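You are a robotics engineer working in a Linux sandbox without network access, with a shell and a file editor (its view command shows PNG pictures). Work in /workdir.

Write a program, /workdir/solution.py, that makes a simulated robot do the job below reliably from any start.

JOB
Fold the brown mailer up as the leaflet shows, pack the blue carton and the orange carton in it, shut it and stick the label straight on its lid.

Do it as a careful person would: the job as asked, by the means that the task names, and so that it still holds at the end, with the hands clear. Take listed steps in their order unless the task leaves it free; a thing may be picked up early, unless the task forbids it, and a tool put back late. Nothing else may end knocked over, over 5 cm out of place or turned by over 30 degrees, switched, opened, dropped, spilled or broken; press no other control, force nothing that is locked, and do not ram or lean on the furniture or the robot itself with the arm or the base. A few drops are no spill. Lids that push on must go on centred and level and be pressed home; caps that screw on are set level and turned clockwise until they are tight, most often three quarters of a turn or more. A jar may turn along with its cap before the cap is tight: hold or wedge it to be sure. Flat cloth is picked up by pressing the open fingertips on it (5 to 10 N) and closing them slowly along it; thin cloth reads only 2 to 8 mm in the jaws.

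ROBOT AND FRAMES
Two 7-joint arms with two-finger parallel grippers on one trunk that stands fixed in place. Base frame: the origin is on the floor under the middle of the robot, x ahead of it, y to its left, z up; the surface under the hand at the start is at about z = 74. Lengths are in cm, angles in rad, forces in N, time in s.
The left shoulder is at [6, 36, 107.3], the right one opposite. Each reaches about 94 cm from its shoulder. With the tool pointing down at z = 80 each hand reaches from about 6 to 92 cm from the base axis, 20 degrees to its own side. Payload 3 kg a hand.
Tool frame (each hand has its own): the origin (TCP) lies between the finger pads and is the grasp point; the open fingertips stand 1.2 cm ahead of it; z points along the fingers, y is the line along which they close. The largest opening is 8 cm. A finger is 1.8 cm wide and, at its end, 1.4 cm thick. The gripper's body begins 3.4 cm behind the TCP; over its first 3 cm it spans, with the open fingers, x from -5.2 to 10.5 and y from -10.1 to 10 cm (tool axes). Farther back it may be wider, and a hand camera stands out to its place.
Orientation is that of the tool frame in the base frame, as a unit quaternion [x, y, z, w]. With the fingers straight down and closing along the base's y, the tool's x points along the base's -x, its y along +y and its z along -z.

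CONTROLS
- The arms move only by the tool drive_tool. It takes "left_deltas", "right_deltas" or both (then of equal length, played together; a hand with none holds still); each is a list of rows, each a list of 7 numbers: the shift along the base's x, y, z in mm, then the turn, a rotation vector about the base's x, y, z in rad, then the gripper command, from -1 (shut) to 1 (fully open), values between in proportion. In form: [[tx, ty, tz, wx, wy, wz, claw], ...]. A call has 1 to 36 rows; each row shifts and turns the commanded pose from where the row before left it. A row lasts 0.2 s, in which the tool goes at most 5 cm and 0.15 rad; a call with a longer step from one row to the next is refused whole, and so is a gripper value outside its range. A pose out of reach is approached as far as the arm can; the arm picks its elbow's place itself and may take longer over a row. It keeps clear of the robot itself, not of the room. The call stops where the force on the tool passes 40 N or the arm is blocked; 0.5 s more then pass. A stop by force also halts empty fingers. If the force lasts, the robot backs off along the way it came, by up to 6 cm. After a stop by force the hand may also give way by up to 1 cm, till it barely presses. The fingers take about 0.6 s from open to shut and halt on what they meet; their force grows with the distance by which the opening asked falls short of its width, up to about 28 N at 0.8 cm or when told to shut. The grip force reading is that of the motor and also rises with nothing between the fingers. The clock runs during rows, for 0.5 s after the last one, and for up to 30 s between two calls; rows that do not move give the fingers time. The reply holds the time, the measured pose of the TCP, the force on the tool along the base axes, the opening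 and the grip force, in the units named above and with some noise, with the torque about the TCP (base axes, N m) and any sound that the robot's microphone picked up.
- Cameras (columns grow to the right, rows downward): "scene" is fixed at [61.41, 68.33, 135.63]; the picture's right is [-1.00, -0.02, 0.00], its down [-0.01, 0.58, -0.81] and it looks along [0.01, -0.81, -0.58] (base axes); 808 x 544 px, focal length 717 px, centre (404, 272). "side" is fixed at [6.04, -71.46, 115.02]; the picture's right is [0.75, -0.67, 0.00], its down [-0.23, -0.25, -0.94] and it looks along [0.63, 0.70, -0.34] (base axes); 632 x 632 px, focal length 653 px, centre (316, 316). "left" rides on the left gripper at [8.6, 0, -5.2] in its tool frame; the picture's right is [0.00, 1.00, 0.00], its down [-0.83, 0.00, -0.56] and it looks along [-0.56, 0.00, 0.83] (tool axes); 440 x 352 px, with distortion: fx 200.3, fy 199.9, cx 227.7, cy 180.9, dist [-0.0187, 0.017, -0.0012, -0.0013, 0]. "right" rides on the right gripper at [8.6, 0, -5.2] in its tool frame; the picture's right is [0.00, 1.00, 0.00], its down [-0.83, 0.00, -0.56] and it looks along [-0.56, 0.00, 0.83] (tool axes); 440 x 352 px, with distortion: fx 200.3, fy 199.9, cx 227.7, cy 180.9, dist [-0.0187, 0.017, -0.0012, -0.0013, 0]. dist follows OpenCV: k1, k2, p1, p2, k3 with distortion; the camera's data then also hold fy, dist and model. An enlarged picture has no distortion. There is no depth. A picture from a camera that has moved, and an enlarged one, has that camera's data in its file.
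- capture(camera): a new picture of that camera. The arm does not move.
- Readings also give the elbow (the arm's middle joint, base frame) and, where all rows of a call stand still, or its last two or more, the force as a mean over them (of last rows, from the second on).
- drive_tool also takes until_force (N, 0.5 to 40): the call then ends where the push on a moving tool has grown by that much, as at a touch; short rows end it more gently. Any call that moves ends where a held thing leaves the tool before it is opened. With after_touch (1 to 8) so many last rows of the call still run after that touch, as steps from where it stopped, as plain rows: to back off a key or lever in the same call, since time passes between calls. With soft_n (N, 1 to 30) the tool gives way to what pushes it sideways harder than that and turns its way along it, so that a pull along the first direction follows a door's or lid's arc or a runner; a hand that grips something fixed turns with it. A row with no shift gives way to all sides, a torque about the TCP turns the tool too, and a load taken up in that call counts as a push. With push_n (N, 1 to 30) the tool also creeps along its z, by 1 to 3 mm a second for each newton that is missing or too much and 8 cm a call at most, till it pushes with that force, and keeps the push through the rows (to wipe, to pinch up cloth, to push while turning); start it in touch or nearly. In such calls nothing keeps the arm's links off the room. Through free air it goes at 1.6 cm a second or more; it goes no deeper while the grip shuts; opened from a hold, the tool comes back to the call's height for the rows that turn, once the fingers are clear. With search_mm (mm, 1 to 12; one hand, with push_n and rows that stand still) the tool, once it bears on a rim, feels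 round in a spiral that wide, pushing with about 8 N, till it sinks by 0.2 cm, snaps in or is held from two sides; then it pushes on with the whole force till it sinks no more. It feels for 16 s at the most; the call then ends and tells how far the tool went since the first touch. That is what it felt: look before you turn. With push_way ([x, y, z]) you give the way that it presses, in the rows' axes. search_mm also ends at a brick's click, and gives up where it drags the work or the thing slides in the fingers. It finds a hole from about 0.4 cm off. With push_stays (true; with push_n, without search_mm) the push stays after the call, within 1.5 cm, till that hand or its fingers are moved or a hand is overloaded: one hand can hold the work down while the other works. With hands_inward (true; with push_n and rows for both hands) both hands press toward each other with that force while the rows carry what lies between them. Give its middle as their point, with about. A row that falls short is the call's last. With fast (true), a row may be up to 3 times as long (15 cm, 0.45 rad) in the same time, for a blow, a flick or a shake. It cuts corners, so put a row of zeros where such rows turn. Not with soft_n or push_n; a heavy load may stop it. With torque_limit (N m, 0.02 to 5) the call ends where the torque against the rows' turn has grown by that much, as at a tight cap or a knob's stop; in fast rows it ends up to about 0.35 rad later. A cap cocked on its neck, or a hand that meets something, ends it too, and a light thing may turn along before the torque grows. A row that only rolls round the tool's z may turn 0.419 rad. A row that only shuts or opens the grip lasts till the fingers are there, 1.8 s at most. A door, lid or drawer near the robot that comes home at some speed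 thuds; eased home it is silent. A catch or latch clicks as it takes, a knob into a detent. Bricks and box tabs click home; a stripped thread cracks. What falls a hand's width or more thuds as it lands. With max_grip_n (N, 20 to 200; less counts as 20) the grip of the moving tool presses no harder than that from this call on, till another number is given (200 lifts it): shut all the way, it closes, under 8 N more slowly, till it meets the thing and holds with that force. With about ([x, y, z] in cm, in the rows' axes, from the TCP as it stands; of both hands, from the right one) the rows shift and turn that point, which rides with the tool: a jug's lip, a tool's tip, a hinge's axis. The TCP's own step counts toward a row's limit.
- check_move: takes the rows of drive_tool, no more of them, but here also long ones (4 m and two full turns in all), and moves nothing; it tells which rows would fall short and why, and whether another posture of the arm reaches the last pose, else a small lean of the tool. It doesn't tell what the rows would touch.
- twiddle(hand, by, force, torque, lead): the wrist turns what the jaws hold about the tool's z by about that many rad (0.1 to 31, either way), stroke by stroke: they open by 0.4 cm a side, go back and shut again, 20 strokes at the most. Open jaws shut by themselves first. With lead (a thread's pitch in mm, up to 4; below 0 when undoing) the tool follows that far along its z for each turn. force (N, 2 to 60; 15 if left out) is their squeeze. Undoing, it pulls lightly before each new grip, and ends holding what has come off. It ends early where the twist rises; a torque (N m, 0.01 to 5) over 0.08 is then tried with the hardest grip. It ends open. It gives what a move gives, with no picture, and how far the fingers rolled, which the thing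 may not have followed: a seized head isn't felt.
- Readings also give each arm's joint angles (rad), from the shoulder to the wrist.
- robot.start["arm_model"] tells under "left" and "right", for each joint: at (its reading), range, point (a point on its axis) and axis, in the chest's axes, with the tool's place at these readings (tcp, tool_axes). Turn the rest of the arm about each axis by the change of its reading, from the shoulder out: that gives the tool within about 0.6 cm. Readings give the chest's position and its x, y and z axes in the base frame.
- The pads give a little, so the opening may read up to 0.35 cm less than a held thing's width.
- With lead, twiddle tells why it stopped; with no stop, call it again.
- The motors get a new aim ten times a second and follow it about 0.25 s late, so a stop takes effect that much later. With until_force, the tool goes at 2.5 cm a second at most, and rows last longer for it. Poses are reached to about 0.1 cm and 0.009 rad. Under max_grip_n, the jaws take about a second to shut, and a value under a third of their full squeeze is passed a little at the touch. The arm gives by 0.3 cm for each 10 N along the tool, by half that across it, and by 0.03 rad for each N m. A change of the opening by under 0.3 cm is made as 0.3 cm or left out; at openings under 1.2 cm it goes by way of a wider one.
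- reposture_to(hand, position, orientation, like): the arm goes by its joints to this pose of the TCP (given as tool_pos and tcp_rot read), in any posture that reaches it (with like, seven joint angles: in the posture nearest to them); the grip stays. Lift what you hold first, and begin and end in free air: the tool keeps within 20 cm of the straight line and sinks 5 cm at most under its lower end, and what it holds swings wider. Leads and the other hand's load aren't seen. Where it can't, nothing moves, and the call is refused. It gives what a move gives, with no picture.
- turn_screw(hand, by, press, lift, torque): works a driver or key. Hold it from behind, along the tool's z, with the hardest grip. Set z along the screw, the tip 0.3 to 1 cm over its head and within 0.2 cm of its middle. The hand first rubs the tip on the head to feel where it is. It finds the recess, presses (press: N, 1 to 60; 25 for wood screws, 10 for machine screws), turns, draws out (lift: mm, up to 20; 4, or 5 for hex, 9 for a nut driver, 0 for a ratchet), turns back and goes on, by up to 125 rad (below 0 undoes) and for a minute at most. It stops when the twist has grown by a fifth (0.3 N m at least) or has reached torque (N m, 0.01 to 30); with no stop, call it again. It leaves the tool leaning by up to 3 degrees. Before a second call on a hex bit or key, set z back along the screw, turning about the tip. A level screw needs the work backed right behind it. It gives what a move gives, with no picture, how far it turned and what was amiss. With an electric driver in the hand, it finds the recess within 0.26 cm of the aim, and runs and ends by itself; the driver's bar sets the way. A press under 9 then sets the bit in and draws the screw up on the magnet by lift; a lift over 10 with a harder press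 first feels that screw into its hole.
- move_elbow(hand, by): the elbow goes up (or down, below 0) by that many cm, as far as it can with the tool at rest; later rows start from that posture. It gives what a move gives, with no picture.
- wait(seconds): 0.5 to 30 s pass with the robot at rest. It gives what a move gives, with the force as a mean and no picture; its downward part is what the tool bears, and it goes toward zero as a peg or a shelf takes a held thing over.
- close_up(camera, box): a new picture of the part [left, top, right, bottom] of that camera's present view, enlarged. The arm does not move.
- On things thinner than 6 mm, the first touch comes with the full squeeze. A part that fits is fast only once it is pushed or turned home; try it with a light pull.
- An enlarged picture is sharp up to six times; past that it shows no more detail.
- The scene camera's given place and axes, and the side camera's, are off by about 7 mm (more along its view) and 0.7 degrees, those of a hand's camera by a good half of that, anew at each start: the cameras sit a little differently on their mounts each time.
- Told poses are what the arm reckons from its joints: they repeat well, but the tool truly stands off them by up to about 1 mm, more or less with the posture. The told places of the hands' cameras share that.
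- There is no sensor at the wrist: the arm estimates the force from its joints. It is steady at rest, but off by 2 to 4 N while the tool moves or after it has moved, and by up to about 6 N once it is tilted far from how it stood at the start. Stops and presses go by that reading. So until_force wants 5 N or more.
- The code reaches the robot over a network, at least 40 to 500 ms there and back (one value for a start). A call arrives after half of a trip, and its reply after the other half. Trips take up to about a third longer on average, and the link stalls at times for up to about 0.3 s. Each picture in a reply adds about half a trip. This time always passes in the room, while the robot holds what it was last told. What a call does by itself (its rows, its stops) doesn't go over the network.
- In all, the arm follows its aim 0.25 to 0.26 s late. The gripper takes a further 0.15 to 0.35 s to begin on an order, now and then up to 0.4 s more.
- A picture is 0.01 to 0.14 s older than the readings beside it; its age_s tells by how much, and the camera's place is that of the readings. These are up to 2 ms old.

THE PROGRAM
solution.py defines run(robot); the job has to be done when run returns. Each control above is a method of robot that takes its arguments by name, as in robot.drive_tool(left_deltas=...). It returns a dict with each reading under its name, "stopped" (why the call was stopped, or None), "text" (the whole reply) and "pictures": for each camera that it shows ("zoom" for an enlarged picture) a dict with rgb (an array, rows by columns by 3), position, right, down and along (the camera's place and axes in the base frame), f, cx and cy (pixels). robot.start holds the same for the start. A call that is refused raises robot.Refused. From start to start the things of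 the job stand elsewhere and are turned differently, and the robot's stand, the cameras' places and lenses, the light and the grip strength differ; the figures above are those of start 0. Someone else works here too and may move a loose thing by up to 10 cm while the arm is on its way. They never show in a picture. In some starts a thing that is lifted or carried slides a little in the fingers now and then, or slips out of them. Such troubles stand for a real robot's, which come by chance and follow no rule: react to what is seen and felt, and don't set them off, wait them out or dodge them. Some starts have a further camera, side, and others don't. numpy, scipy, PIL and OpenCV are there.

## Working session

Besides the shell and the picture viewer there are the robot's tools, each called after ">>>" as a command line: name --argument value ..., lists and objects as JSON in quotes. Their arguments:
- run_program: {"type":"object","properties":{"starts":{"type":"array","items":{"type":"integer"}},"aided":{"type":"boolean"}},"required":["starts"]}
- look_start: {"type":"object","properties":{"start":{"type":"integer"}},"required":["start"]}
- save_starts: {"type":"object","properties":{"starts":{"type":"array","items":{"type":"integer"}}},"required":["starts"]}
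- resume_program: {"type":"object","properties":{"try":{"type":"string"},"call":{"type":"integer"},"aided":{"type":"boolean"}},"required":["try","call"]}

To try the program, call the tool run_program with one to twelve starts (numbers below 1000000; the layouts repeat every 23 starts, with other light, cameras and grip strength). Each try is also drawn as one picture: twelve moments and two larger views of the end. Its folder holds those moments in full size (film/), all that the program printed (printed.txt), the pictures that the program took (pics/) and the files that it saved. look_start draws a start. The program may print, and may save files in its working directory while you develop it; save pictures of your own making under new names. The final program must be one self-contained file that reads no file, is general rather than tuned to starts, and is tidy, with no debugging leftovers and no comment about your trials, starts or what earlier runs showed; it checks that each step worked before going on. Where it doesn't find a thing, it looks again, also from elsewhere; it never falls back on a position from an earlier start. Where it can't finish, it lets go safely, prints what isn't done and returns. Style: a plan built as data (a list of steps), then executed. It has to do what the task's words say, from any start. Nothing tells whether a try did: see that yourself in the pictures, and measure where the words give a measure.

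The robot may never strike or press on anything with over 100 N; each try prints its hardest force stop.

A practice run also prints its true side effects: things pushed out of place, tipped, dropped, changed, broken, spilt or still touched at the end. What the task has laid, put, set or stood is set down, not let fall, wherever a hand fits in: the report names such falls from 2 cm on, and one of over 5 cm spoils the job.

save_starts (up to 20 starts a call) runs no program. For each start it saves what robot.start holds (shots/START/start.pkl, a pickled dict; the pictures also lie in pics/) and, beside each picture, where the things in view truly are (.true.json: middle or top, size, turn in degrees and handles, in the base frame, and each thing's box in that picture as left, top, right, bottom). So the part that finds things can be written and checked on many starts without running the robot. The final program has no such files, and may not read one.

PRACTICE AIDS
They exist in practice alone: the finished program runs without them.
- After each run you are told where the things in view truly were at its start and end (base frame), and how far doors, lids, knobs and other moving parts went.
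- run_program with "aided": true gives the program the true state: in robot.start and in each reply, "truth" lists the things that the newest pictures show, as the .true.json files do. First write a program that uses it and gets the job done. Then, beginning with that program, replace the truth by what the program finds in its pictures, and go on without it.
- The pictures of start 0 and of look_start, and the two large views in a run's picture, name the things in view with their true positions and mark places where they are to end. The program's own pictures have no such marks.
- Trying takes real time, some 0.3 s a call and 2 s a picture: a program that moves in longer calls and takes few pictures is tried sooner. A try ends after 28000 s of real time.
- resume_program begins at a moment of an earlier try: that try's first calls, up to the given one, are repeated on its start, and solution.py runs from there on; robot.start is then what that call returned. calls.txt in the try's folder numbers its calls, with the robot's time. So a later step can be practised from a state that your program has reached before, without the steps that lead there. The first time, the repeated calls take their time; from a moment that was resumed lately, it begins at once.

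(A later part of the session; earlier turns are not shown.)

```bash
cd /workdir; cat src/p4.py src/p5.py src/p6.py
```

```text
# ---------------------------------------------------------------- finding things

CELL = 0.5
GRID = np.dstack(np.meshgrid(np.arange(25, 115, CELL), np.arange(-70, 60, CELL), indexing="ij"))
STAMP = np.dstack(np.meshgrid(*[np.arange(-48, 48.1, CELL)] * 2, indexing="ij"))


def from_above(views, colour, height):
    """For each cell of a level plane, how many of the views see this colour there."""
    points = np.dstack([GRID, np.full(GRID.shape[:2], height)])
    votes = np.zeros(GRID.shape[:2], np.float32)
    for view in views:
        pixels = view.project(points)
        votes += view.holds(pixels) & (sample(view.mask(colour).astype(np.float32), pixels) > 0.5)
    return votes


def footprint(solids, grid=GRID):
    mask = np.zeros(grid.shape[:2], np.uint8)
    for corners in solids:
        cells = np.round((corners[:, :2] - grid[0, 0])[:, ::-1] / CELL * 16).astype(np.int32)
        cv2.fillConvexPoly(mask, cv2.convexHull(cells), 1, shift=4)
    return mask > 0


def covered(evidence, solids_of, yaw):
    """For each cell, the sum of the evidence under a shape that stands there."""
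    stamp = footprint(solids_of(dict(x=0, y=0, z=0, yaw=yaw)), STAMP)
    margin = min(np.argwhere(stamp).min(), len(stamp) - 1 - np.argwhere(stamp).max())
    stamp = stamp[margin:len(stamp) - margin, margin:len(stamp) - margin].astype(np.float32)
    return cv2.filter2D(evidence.astype(np.float32), -1, stamp, borderType=cv2.BORDER_CONSTANT)


def best_place(layers, yaws, z):
    """The state in which the layers' shapes cover the most of their evidence, and its area."""
    scores = np.array([sum(covered(*layer, yaw) for layer in layers) for yaw in yaws])
    turn, *cell = np.unravel_index(scores.argmax(), scores.shape)
    x, y = GRID[tuple(cell)]
    return dict(x=x, y=y, z=z, yaw=yaws[turn]), scores.max() * CELL ** 2


def value_at(layer, points):
    return sample(layer.astype(np.float32), (points[..., :2] - GRID[0, 0])[..., ::-1] / CELL)


def closed(mask, size):
    return cv2.morphologyEx(mask.astype(np.uint8), cv2.MORPH_CLOSE, np.ones((size, size))) > 0


def find_table(views, z):
    """The cells of the table top, and the x of its front edge."""
    green = ndimage.binary_opening(from_above(views, "table", z) > 0)
    fronts = GRID[green.argmax(0), 0, 0][green.sum(0) * CELL > 10]
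    if len(fronts) * CELL < 30:
        raise Trouble("the table is not in sight")
    edge = np.percentile(fronts, 35) - CELL / 2
    strip = GRID[green & (GRID[..., 0] > edge + 1) & (GRID[..., 0] < edge + 12)]
    right, left = np.percentile(strip[:, 1], [0.5, 99.5])
    return (GRID[..., 0] > edge) & (GRID[..., 1] > right) & (GRID[..., 1] < left), edge


def find_blank(views, z):
    """Roughly where the flat mailer lies."""
    card, table = (from_above(views, colour, z).clip(0, 1) for colour in ("card", "table"))
    state, area = best_place([(card - table, mailer_solids)], range(-180, 180, 5), z)
    if area < 300:
        raise Trouble("the flat mailer is not in sight")
    return state


def fit_carton(views, state, spread):
    regions = [closed(~(view.mask("table") | view.mask("card")), 5) for view in views]
    return fit_outline(views, regions, block(*CARTON), state, spread, (10, 6, 4, 3, 3))


def find_carton(views, colour, z, within):
    """Where this carton lies: an island of its size and colour among the given cells."""
    covered_up = from_above(views, "table", z + CARTON[2]) == 0
    tinted = (from_above(views, colour, z + CARTON[2] / 2) > 0) & within
    island = covered_up & within & (ndimage.distance_transform_edt(~tinted) * CELL < 4)
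    apron = block(CARTON[0] + 5, CARTON[1] + 5, 0)
    layers = [(island + 0.4 * covered_up, block(*CARTON)), (-0.4 * covered_up, apron)]
    state, area = best_place(layers, range(-90, 90, 10), z)
    if area < 12:
        raise Trouble(f"the {colour} carton is not in sight")
    return fit_carton(views, state, dict(x=1.5, y=1.5, yaw=15))[0]


def feeder_top(label):
    """The top of the feeder on which a label lies, its front end overhanging."""
    return [Frame(**label).point(prism(rectangle(-6, 6, -1.35, 10.45), 0, 0))]


def find_label(views, z, within):
    """Where the label lies on its feeder, searching the given cells."""
    top = z + FEEDER_HEIGHT
    white, dark, green = (from_above(views, c, top) * within for c in ("white", "dark", "table"))
    layers = [(3 * white - dark - green, block(*LABEL, 0)), (dark - 2 * white - green, feeder_top)]
    state, area = best_place(layers, range(-180, 180, 6), top)
    if area < 40:
        raise Trouble("the label is not in sight")
    return state


def fit_label(views, solids_of, state, spread):
    regions = [ndimage.binary_fill_holes(view.mask("white")) for view in views]
    return fit_outline(views, regions, solids_of, state, spread, (14, 8, 5, 3, 3))

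# ---------------------------------------------------------------- the arms

ROW_TIME = 0.2
ROWS_PER_CALL = 36


def shoulder(hand):
    return vec(6, -36 * SIGN[hand])


def spare_reach(hand, pose):
    """How much farther from the shoulder the wrist could go."""
    x, y, z = pose.rot.inv().apply(vec(*shoulder(hand), 107.3) - pose.at).T
    return 71.9 - np.hypot(np.hypot(x, y) - 8.8, z + 21)


def blend(hand, first, last, share):
    """A pose on the way between two poses; the fingers take their last opening at once."""
    start, end = yaw_and_lean(hand, first.rot), yaw_and_lean(hand, last.rot)
    return Pose(first.at + (last.at - first.at) * share,
                attitude(*(start + (end - start) * share)), last.gap)


def duration(hand, first, last, speed, spin):
    turns = [blend(hand, first, last, share).rot for share in np.linspace(0, 1, 7)]
    sharpest = max((b * a.inv()).magnitude() for a, b in zip(turns, turns[1:]))
    return max(np.linalg.norm(last.at - first.at) / speed, math.degrees(sharpest) * 6 / spin)


def row(first, last):
    shift, turn = (last.at - first.at) * 10, (last.rot * first.rot.inv()).as_rotvec()
    return [float(value) for value in (*shift, *turn, np.clip(last.gap / 4 - 1, -1, 1))]


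class Arms:
    """Takes the hands through poses of the base frame and keeps the newest readings."""

    def __init__(self, robot):
        self.robot, self.reading, self.clicks = robot, robot.start, 0
        self.aim = {hand: self.pose(hand) for hand in HANDS}

    def pose(self, hand):
        return Pose(vec(*self.reading[f"{hand}_tool_pos"]),
                    Rotation.from_quat(self.reading[f"{hand}_tcp_rot"]),
                    self.reading[f"{hand}_grip_width"])

    def settle(self, hand):
        """Count the next rows from where the hand really is."""
        self.aim[hand] = self.pose(hand).opened(self.aim[hand].gap)

    def call(self, control, **arguments):
        """Run one control; returns why it ended early, if it did."""
        try:
            reply = control(**arguments)
        except self.robot.Refused as refusal:
            raise Trouble(f"the robot refused: {refusal}") from None
        self.reading = {**self.reading, **reply}
        self.clicks += str(reply.get("heard")).count("click")
        return reply["stopped"] or ("a pose is out of reach" if "out of reach" in reply["text"] else None)

    def move(self, ways, speed=22, spin=42, dwell=0, **options):
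        """Take each hand through its list of poses, the hands keeping step with each other."""
        track = [{hand: self.aim[hand] for hand in ways}]
        for index in range(max(map(len, ways.values()))):
            legs = {hand: (hand, track[-1][hand], way[min(index, len(way) - 1)])
                    for hand, way in ways.items()}
            seconds = max(duration(*leg, speed, spin) for leg in legs.values())
            track += [{hand: blend(*leg, share) for hand, leg in legs.items()}
                      for share in steps(0, 1, ROW_TIME / max(seconds, 1e-3))[1:]]
        track += track[-1:] * round(dwell / ROW_TIME)
        for first in range(0, len(track) - 1, ROWS_PER_CALL):
            part = track[first:first + ROWS_PER_CALL + 1]
            rows = {f"{hand}_deltas": [row(a[hand], b[hand]) for a, b in zip(part, part[1:])]
                    for hand in ways}
            stop = self.call(self.robot.drive_tool, **rows, **options)
            self.aim.update(part[-1])
            if stop:
                for hand in ways:
                    self.settle(hand)
                if "left the tool" not in stop:
                    raise Trouble(stop)
                rest = track[first + int(re.search(r"row (\d+)", stop)[1]):]
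                self.move({hand: [poses[hand] for poses in rest] for hand in ways},
                          speed, spin, **options)
                return

    def feel(self, hand, goal, speed=1.5):
        """Move toward the goal until the hand meets something; tells whether it did."""
        try:
            self.move({hand: [goal]}, speed, until_force=6)
        except Trouble:
            return True
        return False

    def press(self, hand, force, seconds, way=-Z):
        """Push with this force, and keep pushing after the call."""
        rows = [row(self.aim[hand], self.aim[hand])] * min(round(seconds / ROW_TIME), ROWS_PER_CALL)
        stop = self.call(self.robot.drive_tool, **{f"{hand}_deltas": rows}, push_n=force,
                         push_way=[float(part) for part in way], push_stays=True)
        self.settle(hand)
        if stop:
            raise Trouble(stop)

    def ease_off(self, hand, rise=2.5):
        """End a push by lifting the hand."""
        self.move({hand: [self.aim[hand].shifted(z=rise)]}, 10, dwell=0.2)
        self.settle(hand)

    def wait(self, seconds):
        self.call(self.robot.wait, seconds=seconds)

    def square_elbow(self, hand):
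        """Bring the elbow back over the line from shoulder to hand, if it has drifted."""
        if abs(self.reading[f"{hand}_joint angles"][2]) > 0.45:
            self.reposture(hand, self.aim[hand])

    def reposture(self, hand, pose):
        out = pose.at[:2] - shoulder(hand)
        bearing = math.atan2(out[1], out[0])
        roll = bearing - math.radians(yaw_and_lean(hand, pose.rot)[0])
        like = [SIGN[hand] * bearing, 0.2, 0, 1.95, 0, 1.0, SIGN[hand] * roll]
        self.call(self.robot.reposture_to, hand=hand, position=pose.at.tolist(),
                  orientation=pose.rot.as_quat().tolist(), like=like)
        self.settle(hand)

# ---------------------------------------------------------------- hand poses for the folds
# All in the mailer's frame and for the right hand. A fold is 0 when flat and 90 when upright.

FLOOR_EDGE = 5.42
LID_HINGE = vec(0, 5.42, 5.43)
OUTER, INNER = -1, 1


def stance(yaw=0, out=0, back=0):
    """A downward hand, camera in front at yaw 0 and outside at 90, leaning out and back."""
    return about(Z, 90) * attitude(yaw, back, -out)


def fingertips(gap, fingers=(OUTER, INNER), thickness=1.35):
    """The corners of these fingers' end blocks, in the tool frame."""
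    return np.array([(x, finger * (gap / 2 + y), z) for finger in fingers
                     for x in (-0.9, 0.9) for y in (0, thickness) for z in (-0.4, 1.2)])


def touching(point, normal, rot, gap=0, corners=None, soft=0.3):
    """The pose in which the foremost of these corners rest on a plane, near the point."""
    corners = rot.apply(fingertips(gap) if corners is None else corners)
    heights = corners @ normal
    weights = np.exp((heights.min() - heights) / soft)
    contact = weights @ corners / weights.sum()
    return Pose(point - contact + normal * (contact @ normal - heights.min()), rot, gap)


def on_wall(end, fold, x, reach):
    """A point on the outside of the front (end -1) or back (end 1) wall, and its normal."""
    c, s = cos_sin(fold)
    normal = vec(0, end * s, -c)
    return vec(x, end * (FLOOR_EDGE + reach * c), CARD / 2 + reach * s) + normal * CARD / 2, normal


def on_lid(fold, x, reach, inward=0):
    c, s = cos_sin(fold)
    return LID_HINGE + vec(x, -reach * s - inward * c, reach * c - inward * s)


def on_card(x, y, rot):
    """Open fingertips on a panel that lies flat."""
    return touching(vec(x, y, CARD), Z, rot, 8)


HOME = Pose(vec(24, 0, 20), stance(90, out=20), 8)
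SIDEWAYS = stance(-90, out=68)
ON_FLOOR = on_card(0, -0.8, stance(back=-8))
ON_FLAP = on_card(17, 0, stance(90, out=24))


def ramp(fold):
    """Closed fingers that raise the overhanging front wall from below."""
    lean = np.interp(fold, [40, 110], [25, 35])
    rot = stance(back=-lean)
    if fold < 90 - lean:
        depth = np.interp(fold, [0, 60], [2.2, 1.5])
        return Pose(on_wall(-1, fold, 3, 5.28)[0] - rot.apply([-0.9, 0, 1.2 - depth]), rot, 0)
    return touching(*on_wall(-1, fold, 3, np.interp(fold, [65, 110], [4.05, 4.2])), rot)


def wall_grip(x, fold=88, out=0):
    """Fingers shut on the front wall."""
    c, s = cos_sin(fold)
    return Pose(vec(x, -FLOOR_EDGE - 4 * c, CARD / 2 + 4 * s),
                about(X, 90 - fold) * stance(90, out), 0)


SIDE_GRIP = wall_grip(6, out=24)


def under_wing(fold):
    """Closed fingers that come from the side and raise the back wall by the lid's wing."""
    pose = touching(*on_wall(1, fold, 0, 11.9), SIDEWAYS)
    return pose.shifted(x=11.5 - pose.at[0])


def behind_wing(fold):
    """The same with open fingers, whose back pad gets close to the wing's crease."""
    rot = SIDEWAYS * about(Z, np.interp(fold, [90, 140], [0, 20]))
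    contact = on_wall(1, fold, 0, np.interp(fold, [40, 85, 130], [12.5, 11, 8.3]))
    pose = touching(*contact, rot, 8, fingertips(8, [INNER]))
    return pose.shifted(x=np.interp(fold, [90, 140], [9.9, 10.2]) - pose.at[0])


def over_back_wall(fold):
    """Closed fingers that push the back wall over from behind."""
    return touching(*on_wall(1, fold, 1, 4.1), stance(180, back=np.interp(fold, [58, 110], [46, 35])))


def on_ear(end, fold, wall):
    """A finger that sweeps the front (end -1) or back (end 1) ear inward."""
    wall = np.interp(fold, [0, 25, 75, 105, 150], [wall, 90, 88, wall + 2, wall])
    (cw, sw), (c, s) = cos_sin(wall), cos_sin(fold)
    up, inward = vec(0, end * cw, sw), vec(0, -end * sw, cw)
    along, normal = c * X + s * inward, s * X - c * inward
    if end < 0:
        rot, gap, corners = stance(0, 17, -3), 0, fingertips(0)
        height = np.interp(fold, [30, 105, 150], [1.7, 2.6, 2.2])
    else:
        rot = stance(np.interp(fold, [0, 25, 55, 85, 145], [62, 50, 33, 23, 13]),
                     np.interp(fold, [0, 25, 55, 100], [29, 24, 15, 10]),
                     -np.interp(fold, [0, 25, 100, 145], [13, 19, 16, 18]))
        gap, corners, height = 8, fingertips(8, [OUTER]), 2.2
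    point = vec(8.55, end * FLOOR_EDGE, CARD / 2) + (height + 0.7) * up + 3.6 * along
    pose = touching(point + normal * CARD / 2, normal, rot, gap, corners, 0.6)
    return pose.level(height - CARD / 2 - rot.apply(corners)[:, 2].min())


def on_flap(turn, reach, y):
    """A point on the outside of the inner wall, once that has turned so far, and its normal."""
    def heading(angle):
        c, s = cos_sin(angle)
        return vec(c, 0, s)

    outer, normal = min(turn, 90), heading(turn - 90)
    crease = vec(8.87, y, CARD / 2) + 5.2 * heading(outer) + 0.76 * heading((outer + turn) / 2)
    return crease + reach * heading(turn) + normal * CARD / 2, normal


def flap_hook(turn):
    """The outer finger under the side flap, raising it and bending it over the ears."""
    rot = stance(out=np.interp(turn, [0, 65, 110, 180], [42, 22, 18, 20]))
    gap = np.interp(turn, [30, 90], [4.5, 2.2])
    reach = np.interp(turn, [0, 90, 130, 180], [3.7, 3.8, 3.6, 3.1])
    return touching(*on_flap(turn, reach, -0.6), rot, gap, fingertips(gap, [OUTER], 0.7))


def flap_roll(turn):
    """The inner finger rolls the inner wall down while the outer one backs the outer wall."""
    rot, gap = stance(out=np.interp(turn, [80, 120, 190, 250], [22, 14, 12, 0])), 3.0
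    contact = on_flap(turn, np.interp(turn, [220, 260], [3.7, 3.05]), -0.4)
    for _ in range(6):
        pose = touching(*contact, rot, gap, fingertips(gap, [INNER]), 0.4)
        pad = (pose.at + rot.apply(fingertips(gap, [OUTER], 0.7)))[:, 0].min()
        gap = max(gap + np.interp(turn, [185, 220], [9.8, 9.1]) - pad, 4.6 if turn < 190 else 1.1)
    return pose


def astride_side(x, out, gap):
    """Fingers on both faces of a doubled side wall."""
    return Pose(vec(x, -0.4, 3.1), stance(out=out), gap)


def lid_nudge(way, lean):
    """Closed fingers that push the upright lid forward (way 1) or backward (-1) by its wing."""
    return touching(on_lid(way * lean, 9.7, 7.8, -way * CARD / 2),
                    on_lid(way * lean, 0, 0, -way) - LID_HINGE, stance(90, out=26))


def on_wing(fold):
    """The front finger of a sideways hand, sweeping the wing forward."""
    lid = np.interp(fold, [-5, 10, 70, 100, 130], [-5, 5, 2, -6, -10])
    c, s = cos_sin(fold)
    normal = s * X - c * (on_lid(lid, 0, 0, 1) - LID_HINGE)
    point = on_lid(lid, 7.75 + 3.2 * c, 6.6, 3.2 * s) + normal * CARD / 2
    return touching(point, normal, SIDEWAYS, 7, fingertips(7, [OUTER]), 0.5)


def wing_squeeze(gap):
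    """Both fingers squeeze the folded wing against the lid."""
    return Pose(vec(6.1, on_lid(-6, 0, 6.6, (gap - CARD) / 2)[1], on_wing(140).at[2]), SIDEWAYS, gap)


def on_tuck(lid, fold, reach):
    """A point on the outside of the tuck flap, and its normal."""
    c, s = cos_sin(lid + fold)
    normal = vec(0, c, s)
    return on_lid(lid, 0, 10.45) + reach * vec(0, -s, c) + normal * CARD / 2, normal


def tuck_grip(lid, fold):
    """Fingers shut on the tuck flap, their tips near its crease."""
    point, normal = on_tuck(lid, fold, 1.7)
    return Pose(point - normal * CARD / 2 - X, stance(90, back=-lid - fold), 0)


def on_tuck_edge(lid, fold):
    """The palm on the tuck flap's free edge."""
    rot = stance(90, back=-np.interp(fold, [20, 90], [0, 10]))
    return Pose(on_tuck(lid, fold, 4.7)[0] + vec(-1, 0.6, 0) + 3.55 * rot.apply(Z), rot, 8)


def steer(lid, fold, lean=None):
    """The front fingertip on the tuck flap, the back one on the lid or, with lean, above it."""
    tip = on_tuck(lid, fold, 2.7)[0]
    span = on_lid(lid, 0, 5, -CARD / 2) - tip
    lean = math.degrees(math.atan2(-span[2], span[1])) if lean is None else lean
    gap, (c, s) = np.linalg.norm(span), cos_sin(lean)
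    return Pose(tip + vec(-1, gap / 2 * c + 1.2 * s, 1.2 * c - gap / 2 * s), stance(90, back=lean), gap)


def lid_push(lid):
    """The back fingertip alone pushes the lid down."""
    return Pose(on_lid(lid, -1, 5, -CARD / 2) + vec(0, -4, 1.2), stance(90), 8)


BACKSTOP = touching(vec(5.3, 5.57, 4.1), Y, about(Z, 22) * SIDEWAYS, soft=0.1)


def label_laying(share, x, hang, lean=38):
    """The label's free end touches the shut lid at share 0; at 1 it lies on it."""
    c, s = cos_sin(lean)
    top, clearance = LID_HINGE[2] + CARD / 2, 1.2 * c + 1.35 * s + 0.15
    end = LABEL[1] / 2 - 0.2
    first = vec(x, end - hang * s, top + hang * c)
    last = vec(x, end - hang + clearance / c * (1 - s), top + clearance)
    return Pose(first + (last - first) * share, about(X, lean) * stance(90), 0)


def dab(x, y):
    """Closed fingers that come from the back and side and rest on the shut lid."""
    return touching(vec(x, y, LID_HINGE[2] + CARD / 2), Z, about(Z, 35) * stance(90, out=52))
```

```bash
cd /workdir; cat src/p7.py src/p9.py dev.py
```

```text
# ---------------------------------------------------------------- where to work

FACING = -90
OVERHANG_SETBACK = 6.7
SPIN_CENTRE = vec(0, 6.3, 0)
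NOOKS = {"front": (13.55, -5.3), "back": (13.55, 5.3), "tuck": (7.25, 21.15)}
NOOK_PAIRS = [("front", "back"), ("back", "front"), ("front", "tuck"), ("tuck", "front")]
HAND_OUTLINE = np.array([(x, y, -3.4) for x in (-2.9, 2.9) for y in steps(-10.3, 10.3, 2.5)]
                        + [(x, y, -5) for x in steps(-5.3, 11.3, 2.5) for y in (-1.5, 1.5)])
SOLE_HEIGHT = 0.11
SOLE = np.array([(x, y, 1.2) for x in steps(-0.9, 0.9, 0.15) for y in steps(-1.35, 1.35, 0.15)])

# What the mailer and the hands sweep over, at the table's edge and at the bench: first
# at the height of tall things, then at the height of the cartons.
EDGE_SWEEP = [rectangle(-31, 0, -3, 3), rectangle(-25, 22, -11, 11), rectangle(0, 32, 0, 28)]
BENCH_SWEEP = [rectangle(-31, 31, -7, 5), rectangle(-26, 26, -13, 13), rectangle(0, 30, 0, 22)]
CLOSING_SWEEP = [rectangle(-11, 11, -13, 13), rectangle(0, 30, 0, 22)]
EDGE_LOW_SWEEP = [rectangle(0, 28, 10, 20.5)]
CARRY_SWEEP = [rectangle(-21, 21, -6, 7)]
BENCH_LOW_SWEEP = [rectangle(-20, 21, -13, 16), rectangle(0, 30, -3.5, 2.5)]


def room_left(taken):
    return ndimage.distance_transform_edt(~taken) * CELL


def swept(outlines, *states):
    """The cells under these outlines as their frame goes straight from state to state."""
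    return footprint([np.vstack([Frame(**state).point(prism(outline, 0, 0)) for state in states])
                      for outline in outlines])


def slide_route(box, site):
    """The flat mailer's states as it is shifted, turned on a spot within easy reach, and put on the site."""
    def line(first, last):
        return np.linspace(first, last, 1 + math.ceil(np.linalg.norm(last - first) / 1.5))

    start, end = (Frame(**state).point(SPIN_CENTRE) for state in (box, site))
    turn = wrap(site["yaw"] - box["yaw"])
    spot = end - X * np.clip(end[0] - 55, 0, 6) * (abs(turn) > 15)
    marks = [(centre, box["yaw"]) for centre in line(start, spot)]
    marks += [(spot, box["yaw"] + angle) for angle in steps(0, turn, 4)[1:]]
    marks += [(centre, box["yaw"] + turn) for centre in line(spot, end)[1:]]
    return [dict(zip("xyz", centre - about(Z, yaw).apply(SPIN_CENTRE)), yaw=yaw) for centre, yaw in marks]


def slide_sweep(box, site):
    flat = np.vstack([panel.corners for panel in PANELS.values()])
    return footprint([Frame(**state).point(flat) for state in slide_route(box, site)])


def closing_place(bench):
    """The place nearest to the bench at which the left hand reaches over the upright lid."""
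    return dict(bench, y=max(bench["y"], -10))


def carton_keep_out(site, bench):
    """Where no carton may lie: in the way of the folding, or to be fetched past the upright lid."""
    lid = Frame(**bench).point([12, 6, 0])[:2] - shoulder("right")
    out = GRID - shoulder("right")
    reach = np.linalg.norm(out, axis=2)
    along, beside = out @ lid / reach, out @ [lid[1], -lid[0]] / reach
    return (swept(EDGE_LOW_SWEEP, site) | swept(CARRY_SWEEP, site, bench) | swept(BENCH_LOW_SWEEP, bench)
            | ((along < reach) & (beside < 6)) | (reach > 83) | (reach < 35))


def carton_with(margin):
    return block(CARTON[0] + 2 * margin, CARTON[1] + 2 * margin, CARTON[2])


def lies_clear(carton, keep_out):
    return not (footprint(carton_with(0.3)(carton)) & keep_out).any()


def parking_place(colour, cartons, keep_out, table, room):
    """The nearest place for this carton off the cells to be kept free, and what speaks against it."""
    carton = cartons[colour]
    others = footprint([carton_with(2)(other)[0] for name, other in cartons.items() if name != colour])
    drawbacks = (keep_out + 20 * (others | ~table)) * CELL ** 2
    costs = np.array([covered(drawbacks, carton_with(1), yaw) for yaw in (0, 90)])
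    costs += np.linalg.norm(GRID - [carton["x"], carton["y"]], axis=2) / 30 + (12 - room).clip(0)
    costs += 5 * (np.linalg.norm(GRID - shoulder("right"), axis=2) - 75).clip(0)
    turn, *cell = np.unravel_index(costs.argmin(), costs.shape)
    return dict(zip("xy", GRID[tuple(cell)]), z=carton["z"], yaw=90 * turn), costs.min()


def choose_sites(box, edge, table, obstacles, cartons):
    """The mailer's place at the table's edge, its place for the later folds, and the cells they need."""
    choices, room = [], room_left(obstacles)
    for y in (*range(-30, -1, 2), *range(2, 15, 2)):
        site = dict(x=edge + OVERHANG_SETBACK, y=y, z=box["z"], yaw=FACING)
        on_the_way = slide_sweep(box, site)
        for x in {max(site["x"], x) for x in (57, 58.5, 61)}:
            bench = dict(site, x=x)
            blocked = (on_the_way | swept(EDGE_SWEEP, site) | swept(BENCH_SWEEP, site, bench)
                       | swept(CLOSING_SWEEP, closing_place(bench))) & obstacles
            keep_out, places = on_the_way | carton_keep_out(site, bench) | ~table, dict(cartons)
            cost = blocked.sum() / 2 + 0.3 * abs(abs(y) - 8) + 0.5 * abs(x - 58)
            for colour in cartons:
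                if not lies_clear(cartons[colour], keep_out):
                    places[colour], drawback = parking_place(colour, places, keep_out, table, room)
                    cost += 1 + 2 * drawback
            choices.append((cost, site, bench, keep_out))
    return min(choices, key=lambda choice: choice[0])[1:]


def comfort(hand, pose, room):
    """By about how many cm a low hand keeps within reach and off tall things; it may have many places."""
    reach = np.linalg.norm(pose.at[..., :2] - shoulder(hand), axis=-1)
    yaw = yaw_and_lean(hand, pose.rot)[0] * SIGN[hand]
    clearance = value_at(room, pose.at[..., None, :] + pose.rot.apply(HAND_OUTLINE)).min(-1)
    margin = np.min([reach - 30, spare_reach(hand, pose) - 1.2, clearance - 1], 0)
    return np.minimum(margin, min(yaw + 50, 225 - yaw) / 5)


def in_nook(states, nook, side, rot, slack):
    """Closed fingertips on the table, in a concave corner of the flat mailer, for each of its states."""
    sole = rot.apply(SOLE)
    depth = sole[:, 2].min()
    sole = sole[sole[:, 2] < depth + 0.2] * [1, 1, 0]
    corner = vec(SIGN[side] * NOOKS[nook][0], NOOKS[nook][1], 0)
    x, y, z, yaw = np.array([[state[name] for name in ("x", "y", "z", "yaw")] for state in states]).T
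    turns = Rotation.from_rotvec(np.outer(np.radians(yaw), Z)).as_matrix()
    outward = np.sign(corner)
    offsets = outward * (slack - (sole @ turns * outward).min(1))
    return Pose(np.c_[x, y, z - depth + SOLE_HEIGHT] + np.einsum("nij,nj->ni", turns, corner + offsets), rot, 0)


def stretch_kept(margins):
    """For how many states the margins stay positive, and the least margin among them."""
    margins = np.minimum.accumulate(margins)
    return (margins >= 0).sum(), margins[margins >= 0].min(initial=3)


def best_hold(route, room, hand, nook, side, rots=None):
    """The hold in this nook that the hand can keep longest, with its margins and places."""
    holds = []
    for rot in rots or [attitude(SIGN[hand] * yaw) for yaw in (0, 30, 60, 90, 120, 150, 180, -30)]:
        pose = in_nook(route, nook, side, rot, 0.9)
        margins = comfort(hand, pose, room)
        holds.append((stretch_kept(margins), (nook, side, rot), margins, pose.at[:, :2]))
    return max(holds, key=lambda hold: hold[0])[1:]


def choose_cage(route, room):
    """The two opposite nooks by which the hands take the mailer farthest along its route.

    Returns each hand's nook, side and orientation, and the part of the route that they cover.
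    """
    def beside_arm(hand, own, other):
        arm, out = own - shoulder(hand), other - shoulder(hand)
        return SIGN[hand] * (arm[:, 0] * out[:, 1] - arm[:, 1] * out[:, 0]) / np.linalg.norm(arm, axis=1)

    cages = []
    for nooks, sides in product(NOOK_PAIRS, (HANDS, HANDS[::-1])):
        holds, margins, (left, right) = zip(*map(partial(best_hold, route, room), HANDS, nooks, sides))
        apart = np.maximum(beside_arm("left", left, right), beside_arm("right", right, left))
        cages.append((stretch_kept(np.min([*margins, apart - 17], 0)), dict(zip(HANDS, holds))))
    (count, _), cage = max(cages, key=lambda cage: cage[0])
    return cage, route[:count]


def choose_slide(box, site, room):
    """A cage if one makes headway; else one finger's short push toward the middle, after which one does."""
    whole = slide_route(box, site)
    cage, route = choose_cage(whole, room)
    if len(route) >= min(len(whole), 4):
        return cage, route
    pushes = []
    for hand, nook, side, lean in product(HANDS, NOOKS, HANDS, (0, 9, 18)):
        way = Frame(**box).turn.apply(SPIN_CENTRE - [SIGN[side] * NOOKS[nook][0], NOOKS[nook][1], 0])
        route = [dict(box, x=box["x"] + x, y=box["y"] + y)
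                 for x, y, _ in np.outer(steps(0, 5.5, 1.5), way / np.linalg.norm(way))]
        leaning = [about(Z, math.degrees(math.atan2(way[1], way[0]))) * attitude(yaw, lean) for yaw in (0, 180)]
        hold, margins, _ = best_hold(route, room, hand, nook, side, lean and leaning)
        if margins.min() >= 0 and room[footprint(mailer_solids(route[-1]))].min() > 0:
            onward = choose_cage(slide_route(route[-1], site), room)[1]
            pushes.append((len(onward) - lean / 9, {hand: hold}, route))
    if not pushes:
        raise Trouble("there is no room for a finger beside the mailer")
    return max(pushes, key=lambda push: push[0])[1:]


def carton_grip(carton, room):
    """The right hand's best grip, in the carton's frame: upright across its short side if possible."""
    def merit(grip):
        pose = Frame(**carton).pose(grip)
        yaw, *lean = yaw_and_lean("right", pose.rot)
        return (min(comfort("right", pose, room), 1) - abs(yaw - 30) / 900
                - np.linalg.norm(lean) / 60 - 0.3 * (grip.gap > CARTON[0]))

    return max((Pose(about(Z, yaw).apply([0, -0.4 + lean / 25, 2 - lean / 150]),
                     about(Z, yaw) * stance(back=lean), CARTON[yaw // 90 % 2])
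                for yaw in (0, 90, 180, 270) for lean in (0, 20, 34)), key=merit)

# ---------------------------------------------------------------- the plan

Step = namedtuple("Step", "title action done tries", defaults=(3,))


def make_plan(job):
    """The steps in their order, each with the test that tells whether it has been achieved."""
    def folded(least, *panels):
        return lambda: all(job.box.get(panel, 0) > least for panel in panels)

    plan = [Step("find the things", job.survey, lambda: job.keep_out is not None)]
    plan += [Step(f"move the {colour} carton aside", partial(job.park, colour), partial(job.out_of_the_way, colour))
             for colour in CARTON_SLOTS]
    plan += [
        Step("slide the mailer to the table's edge", job.slide, lambda: job.is_at(job.site, 0.9, 2.5, 4.5), 8),
        Step("fold the front wall up", job.fold_front, folded(72, "front")),
        Step("raise the back wall", job.raise_back, folded(28, "back")),
        Step("fold the back wall up", job.fold_back, folded(74, "back")),
        Step("draw the mailer to the bench", lambda: job.carry(job.bench), lambda: job.is_at(job.bench, 2, 3, 5)),
    ]
    plan += [Step(f"fold the {side} ears in", partial(job.fold_ears, side),
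                  folded(70, f"{side} front ear", f"{side} back ear")) for side in HANDS[::-1]]
    plan += [Step(f"fold and lock the {side} side", partial(job.fold_side, side), partial(job.side_is_locked, side))
             for side in HANDS]
    plan += [Step(f"pack the {colour} carton", partial(job.pack, colour), partial(job.is_packed, colour))
             for colour in CARTON_SLOTS]
    plan += [Step(f"fold the {side} wing", partial(job.fold_wing, side), folded(72, f"{side} wing"))
             for side in HANDS]
    plan += [
        Step("draw the mailer to the middle", lambda: job.carry(closing_place(job.bench)),
             lambda: job.is_at(closing_place(job.bench), 3, 3, 7)),
        Step("kink the tuck flap", job.kink_tuck, folded(17, "tuck")),
        Step("fold the tuck flap", job.fold_tuck, folded(38, "tuck")),
        Step("shut the lid", job.shut_lid, folded(82, "lid")),
        Step("stick the label on", job.stick_label, job.label_is_on),
    ]
    return plan


def carry_out(job, step):
    """Try a step until it is seen to be achieved."""
    for _ in range(step.tries):
        if step.done():
            return
        try:
            step.action()
        except Trouble as trouble:
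            print(f"Could not {step.title} this time: {trouble}.")
            job.let_go()
        job.look()
    if not step.done():
        raise Trouble("every try has failed")


def run(robot):
    job = Job(robot)
    plan = make_plan(job)
    for number, step in enumerate(plan):
        try:
            carry_out(job, step)
        except Trouble as trouble:
            print(f"Stopped: {trouble}. Not done: {'; '.join(step.title for step in plan[number:])}.")
            with suppress(Trouble):
                job.let_go()
            return
    print("The mailer is folded, packed, shut and labelled.")

# ======================================================== development hooks (never in the final file)
import pickle, base64, zlib, sys, time, traceback
np.set_printoptions(precision=2, suppress=True, linewidth=220)
TRACE = open('trace.pk', 'wb')
LOG = open('log.txt', 'w', buffering=1)
def log(*a): print(*a, file=LOG)
LONG = {'front': 'front wall', 'back': 'back wall', 'lid': 'lid', 'tuck': 'tuck flap'}
SHORT = {'front': 'fw', 'back': 'bw', 'lid': 'l', 'tuck': 'tf'}
for _s in HANDS:
    for _k, _v, _a in (('front ear',) * 2 + ('fe',), ('back ear',) * 2 + ('be',), ('outer', 'outer wall', 'o'), ('top', 'wall top', 't'), ('inner', 'inner wall', 'i'), ('wing', 'lid wing', 'w')):
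        LONG[f'{_s} {_k}'] = f'{_s} {_v}'; SHORT[f'{_s} {_k}'] = _s[0].upper() + _a
class Spy:
    def __init__(s, robot):
        s.r, s.start, s.Refused, s.n, s.truth, s.said, s.pics = robot, robot.start, robot.Refused, 0, {}, {}, []
        s.note(robot.start)
    def note(s, r):
        s.t = r.get('t', getattr(s, 't', 0))
        for t in r.get('truth') or []: s.truth[t['name'].replace('brown mailer ', '')] = dict(t, t=s.t)
    def folds(s): return {k: s.truth[v]['now'] for k, v in LONG.items() if v in s.truth}
    def state(s, name, z=74):
        t = s.truth[name]; return dict(x=t['centre'][0], y=t['centre'][1], z=z, yaw=t['yaw'])
    def __getattr__(s, name):
        f = getattr(s.r, name)
        def g(**kw):
            s.n += 1; fr = sys._getframe(1); where = []
            while fr:
                if isinstance(fr.f_locals.get('self'), Job) and fr.f_code.co_name not in ('move', 'capture', '<listcomp>', '<dictcomp>'): where.append(f'{fr.f_code.co_name}:{fr.f_lineno}')
                fr = fr.f_back
            try: r = f(**kw)
            except s.Refused as e: log(s.n, 'REFUSED', where[:2], e); raise
            s.note(r); txt = ''
            pickle.dump(dict(n=s.n, where=where, kw=kw, r={k: v for k, v in r.items() if k not in ('pictures', 'truth', 'text')}), TRACE); TRACE.flush()
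            if name in ('capture', 'close_up'): s.pics.append((kw['camera'], next(iter(r['pictures'].values())), s.n))
            else:
                for h in HANDS:
                    if h + '_deltas' in kw or kw.get('hand') == h or np.linalg.norm(r[h + '_ft_force']) > 8:
                        txt += f" {h[0].upper()}{np.round(r[h + '_ft_force']).astype(int).tolist()}w{r[h + '_grip_width']:.1f}".replace(', ', ',')
            now = {SHORT[k]: round(v) for k, v in s.folds().items()}
            for k, a in (('brown mailer', 'M'), ('blue carton', 'B'), ('orange carton', 'O'), ('label', 'Lb')):
                if k in s.truth:
                    m = s.truth[k]; now[a] = f"({m['centre'][0]},{m['centre'][1]},{m['centre'][2] - 74:.1f},{m['yaw']:.0f}" + (f",t{m['tilt']}" if m.get('tilt') else '') + ')'
            ch = ' '.join(f'{k}={v}' for k, v in now.items() if s.said.get(k, 0) != v); s.said = now
            short = [l for l in r['text'].split('\n') if 'out of reach' in l]
            if txt or ch or name not in ('capture', 'close_up'):
                log(f"{s.n} {s.t:.0f}s {'<'.join(where[:2])}{txt} {ch}", *([f"STOP {r['stopped']}"] if r['stopped'] else []), *short, *([f"HEARD {r['heard']}"] if r.get('heard') else []))
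            if r['stopped'] and ('its limit' in r['stopped'] or 'blocked' in r['stopped']) and CFG.get('stoppics', 1):
                for c in ('scene', 'side'):
                    with suppress(s.Refused): s.r.capture(camera=c); s.n += 1
            return r
        return g
def err(s, t, per=360): return vec(s['x'] - t['x'], s['y'] - t['y'], wrap(s['yaw'] - t['yaw'], per))
def save(name, **d): open(name, 'wb').write(zlib.compress(pickle.dumps(d), 1))
KEEP = ('mounts', 'box', 'site', 'bench', 'label', 'cartons', 'table', 'edge', 'obstacles', 'keep_out', 'surveys')
class Dev(Job):
    def dump(s, tag, **more):
        r = s.robot; save(f'{tag}_{r.n:03d}.pk', pics=r.pics, truth=r.truth, mounts=s.mounts, step=getattr(s, 'title', ''), reading={k: v for k, v in s.arms.reading.items() if k != 'pictures'}, **more); r.pics = []
    def capture(s, camera):
        t0 = s.robot.t; view = Job.capture(s, camera)
        if sys._getframe(1).f_code.co_name in ('pick', 'take_label', 'stick_label'): s.dump('cap', expected=dict(s.box), cartons=s.cartons, label=s.label, t0=t0, where=sys._getframe(1).f_code.co_name)
        return view
    def survey(s):
        try: Job.survey(s)
        finally: s.dump('survey')
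        r = s.robot
        if 'brown mailer' in r.truth:
            log('SURVEY box', err(s.box, r.state('brown mailer')), *[err(s.cartons[c], r.state(c + ' carton'), 180) for c in s.cartons if c + ' carton' in r.truth], 'label', err(s.label, r.state('label')) if 'label' in r.truth else None)
        log('  edge', s.edge, 'site', s.site, 'bench', s.bench['x'])
    def confirm(s, *hands):
        r = s.robot; r.pics = []; expected = dict(s.box); t0 = r.t
        try: Job.confirm(s, *hands)
        finally:
            if not r.pics:
                for h in hands: s.capture(h)
            s.dump('conf', expected=expected, found=dict(s.box), t0=t0)
        if r.truth.get('brown mailer', {}).get('t', 0) >= t0:
            e = err(s.box, r.state('brown mailer'))
            if np.abs(e / [.25, .25, 1.5]).max() > 1: log('CONFIRM err', e)
            if CFG.get('truth', 1) and np.abs(e[:2]).max() > 1: raise Trouble('the mailer has moved')
    def look(s):
        r = s.robot; expected = dict(s.box); r.pics = []; t0 = r.t
        try: Job.look(s)
        finally:
            if CFG.get('scene', 1): s.capture('scene')
            s.dump('look', expected=expected, found=dict(s.box), t0=t0)
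        if 'brown mailer' in r.truth:
            folds = {k: v for k, v in r.folds().items() if r.truth[LONG[k]]['t'] >= t0}; true = {**r.state('brown mailer'), **folds}
            def show(k): d = s.box.get(k, 0) - true[k]; return f"{SHORT[k]}={true[k]:.0f}" + (f"({d:+.0f})" if abs(d) > 4 and not CFG.get('truth', 1) else '')
            log('LOOK', f'{r.t:.0f}s err', err(s.box, true), ' '.join(show(k) for k in folds if abs(true[k] - s.shown.get(k, 0)) > 2.5 or abs(s.box.get(k, 0) - true[k]) > 6)); s.shown = {**s.shown, **folds}
            if CFG.get('truth', 1): s.box.update(true)
    shown = {}
    if CFG.get('truth', 1):
        def is_packed(s, c): return np.abs(Frame(**s.box).local_point(vec(*s.robot.truth[c + ' carton']['centre'])) - [0, 0, 1.4]).clip(0).dot([1 / 9, 1 / 5, 1]) < 1.3
        def label_is_on(s): return 'label' in s.robot.truth and np.linalg.norm(Frame(**s.box).local_point(vec(*s.robot.truth['label']['centre'])) - [3, 0, 5.6]) < 2
def run(robot):
    spy = Spy(robot)
    if 'left_tool_pos' not in spy.start: spy.start = {**robot.wait(seconds=.5), 'pictures': {}}
    job = Dev(spy); plan = make_plan(job); first = 0
    if 'state' in CFG:
        st = pickle.loads(zlib.decompress(base64.b64decode(CFG['state']))); first = st['step']; spy.n = st['n'] + 1; spy.truth = {**st['truth'], **spy.truth}
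        spy.said = {}; job.__dict__.update(st['job'])
        job.title = 'resume'; job.look()
        if 'after' in CFG: exec(CFG['after'], globals(), dict(job=job))
    for number, step in list(enumerate(plan))[first:CFG.get('upto', 99)]:
        job.title = step.title; log(f'== {number} {step.title} (call {spy.n})')
        save(f'state_{number:02d}.pk', step=number, n=spy.n, truth=spy.truth, job={k: v for k, v in job.__dict__.items() if k not in ('robot', 'arms', 'views', 'survey_views')}, aim={h: tuple(p) for h, p in job.arms.aim.items()})
        try: carry_out(job, step._replace(tries=min(step.tries, CFG.get('tries', 99)) if step.tries <= 3 else step.tries))
        except Trouble as trouble:
            log('GAVE UP', step.title, trouble); print('GAVE UP', step.title, trouble); return
        except Exception: log(traceback.format_exc()); print('CRASH'); return
    save(f'state_{number + 1:02d}.pk', step=number + 1, n=spy.n, truth=spy.truth, job={k: v for k, v in job.__dict__.items() if k not in ('robot', 'arms', 'views', 'survey_views')}, aim={h: tuple(p) for h, p in job.arms.aim.items()})
    log('END', spy.t); print('END')
_print = print
def print(*a, **k):
    if 'file' not in k: _print('PRINT', *a, file=LOG)
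    if 'file' in k or not str(a[0]).startswith('Could'): _print(*a, **k)
```

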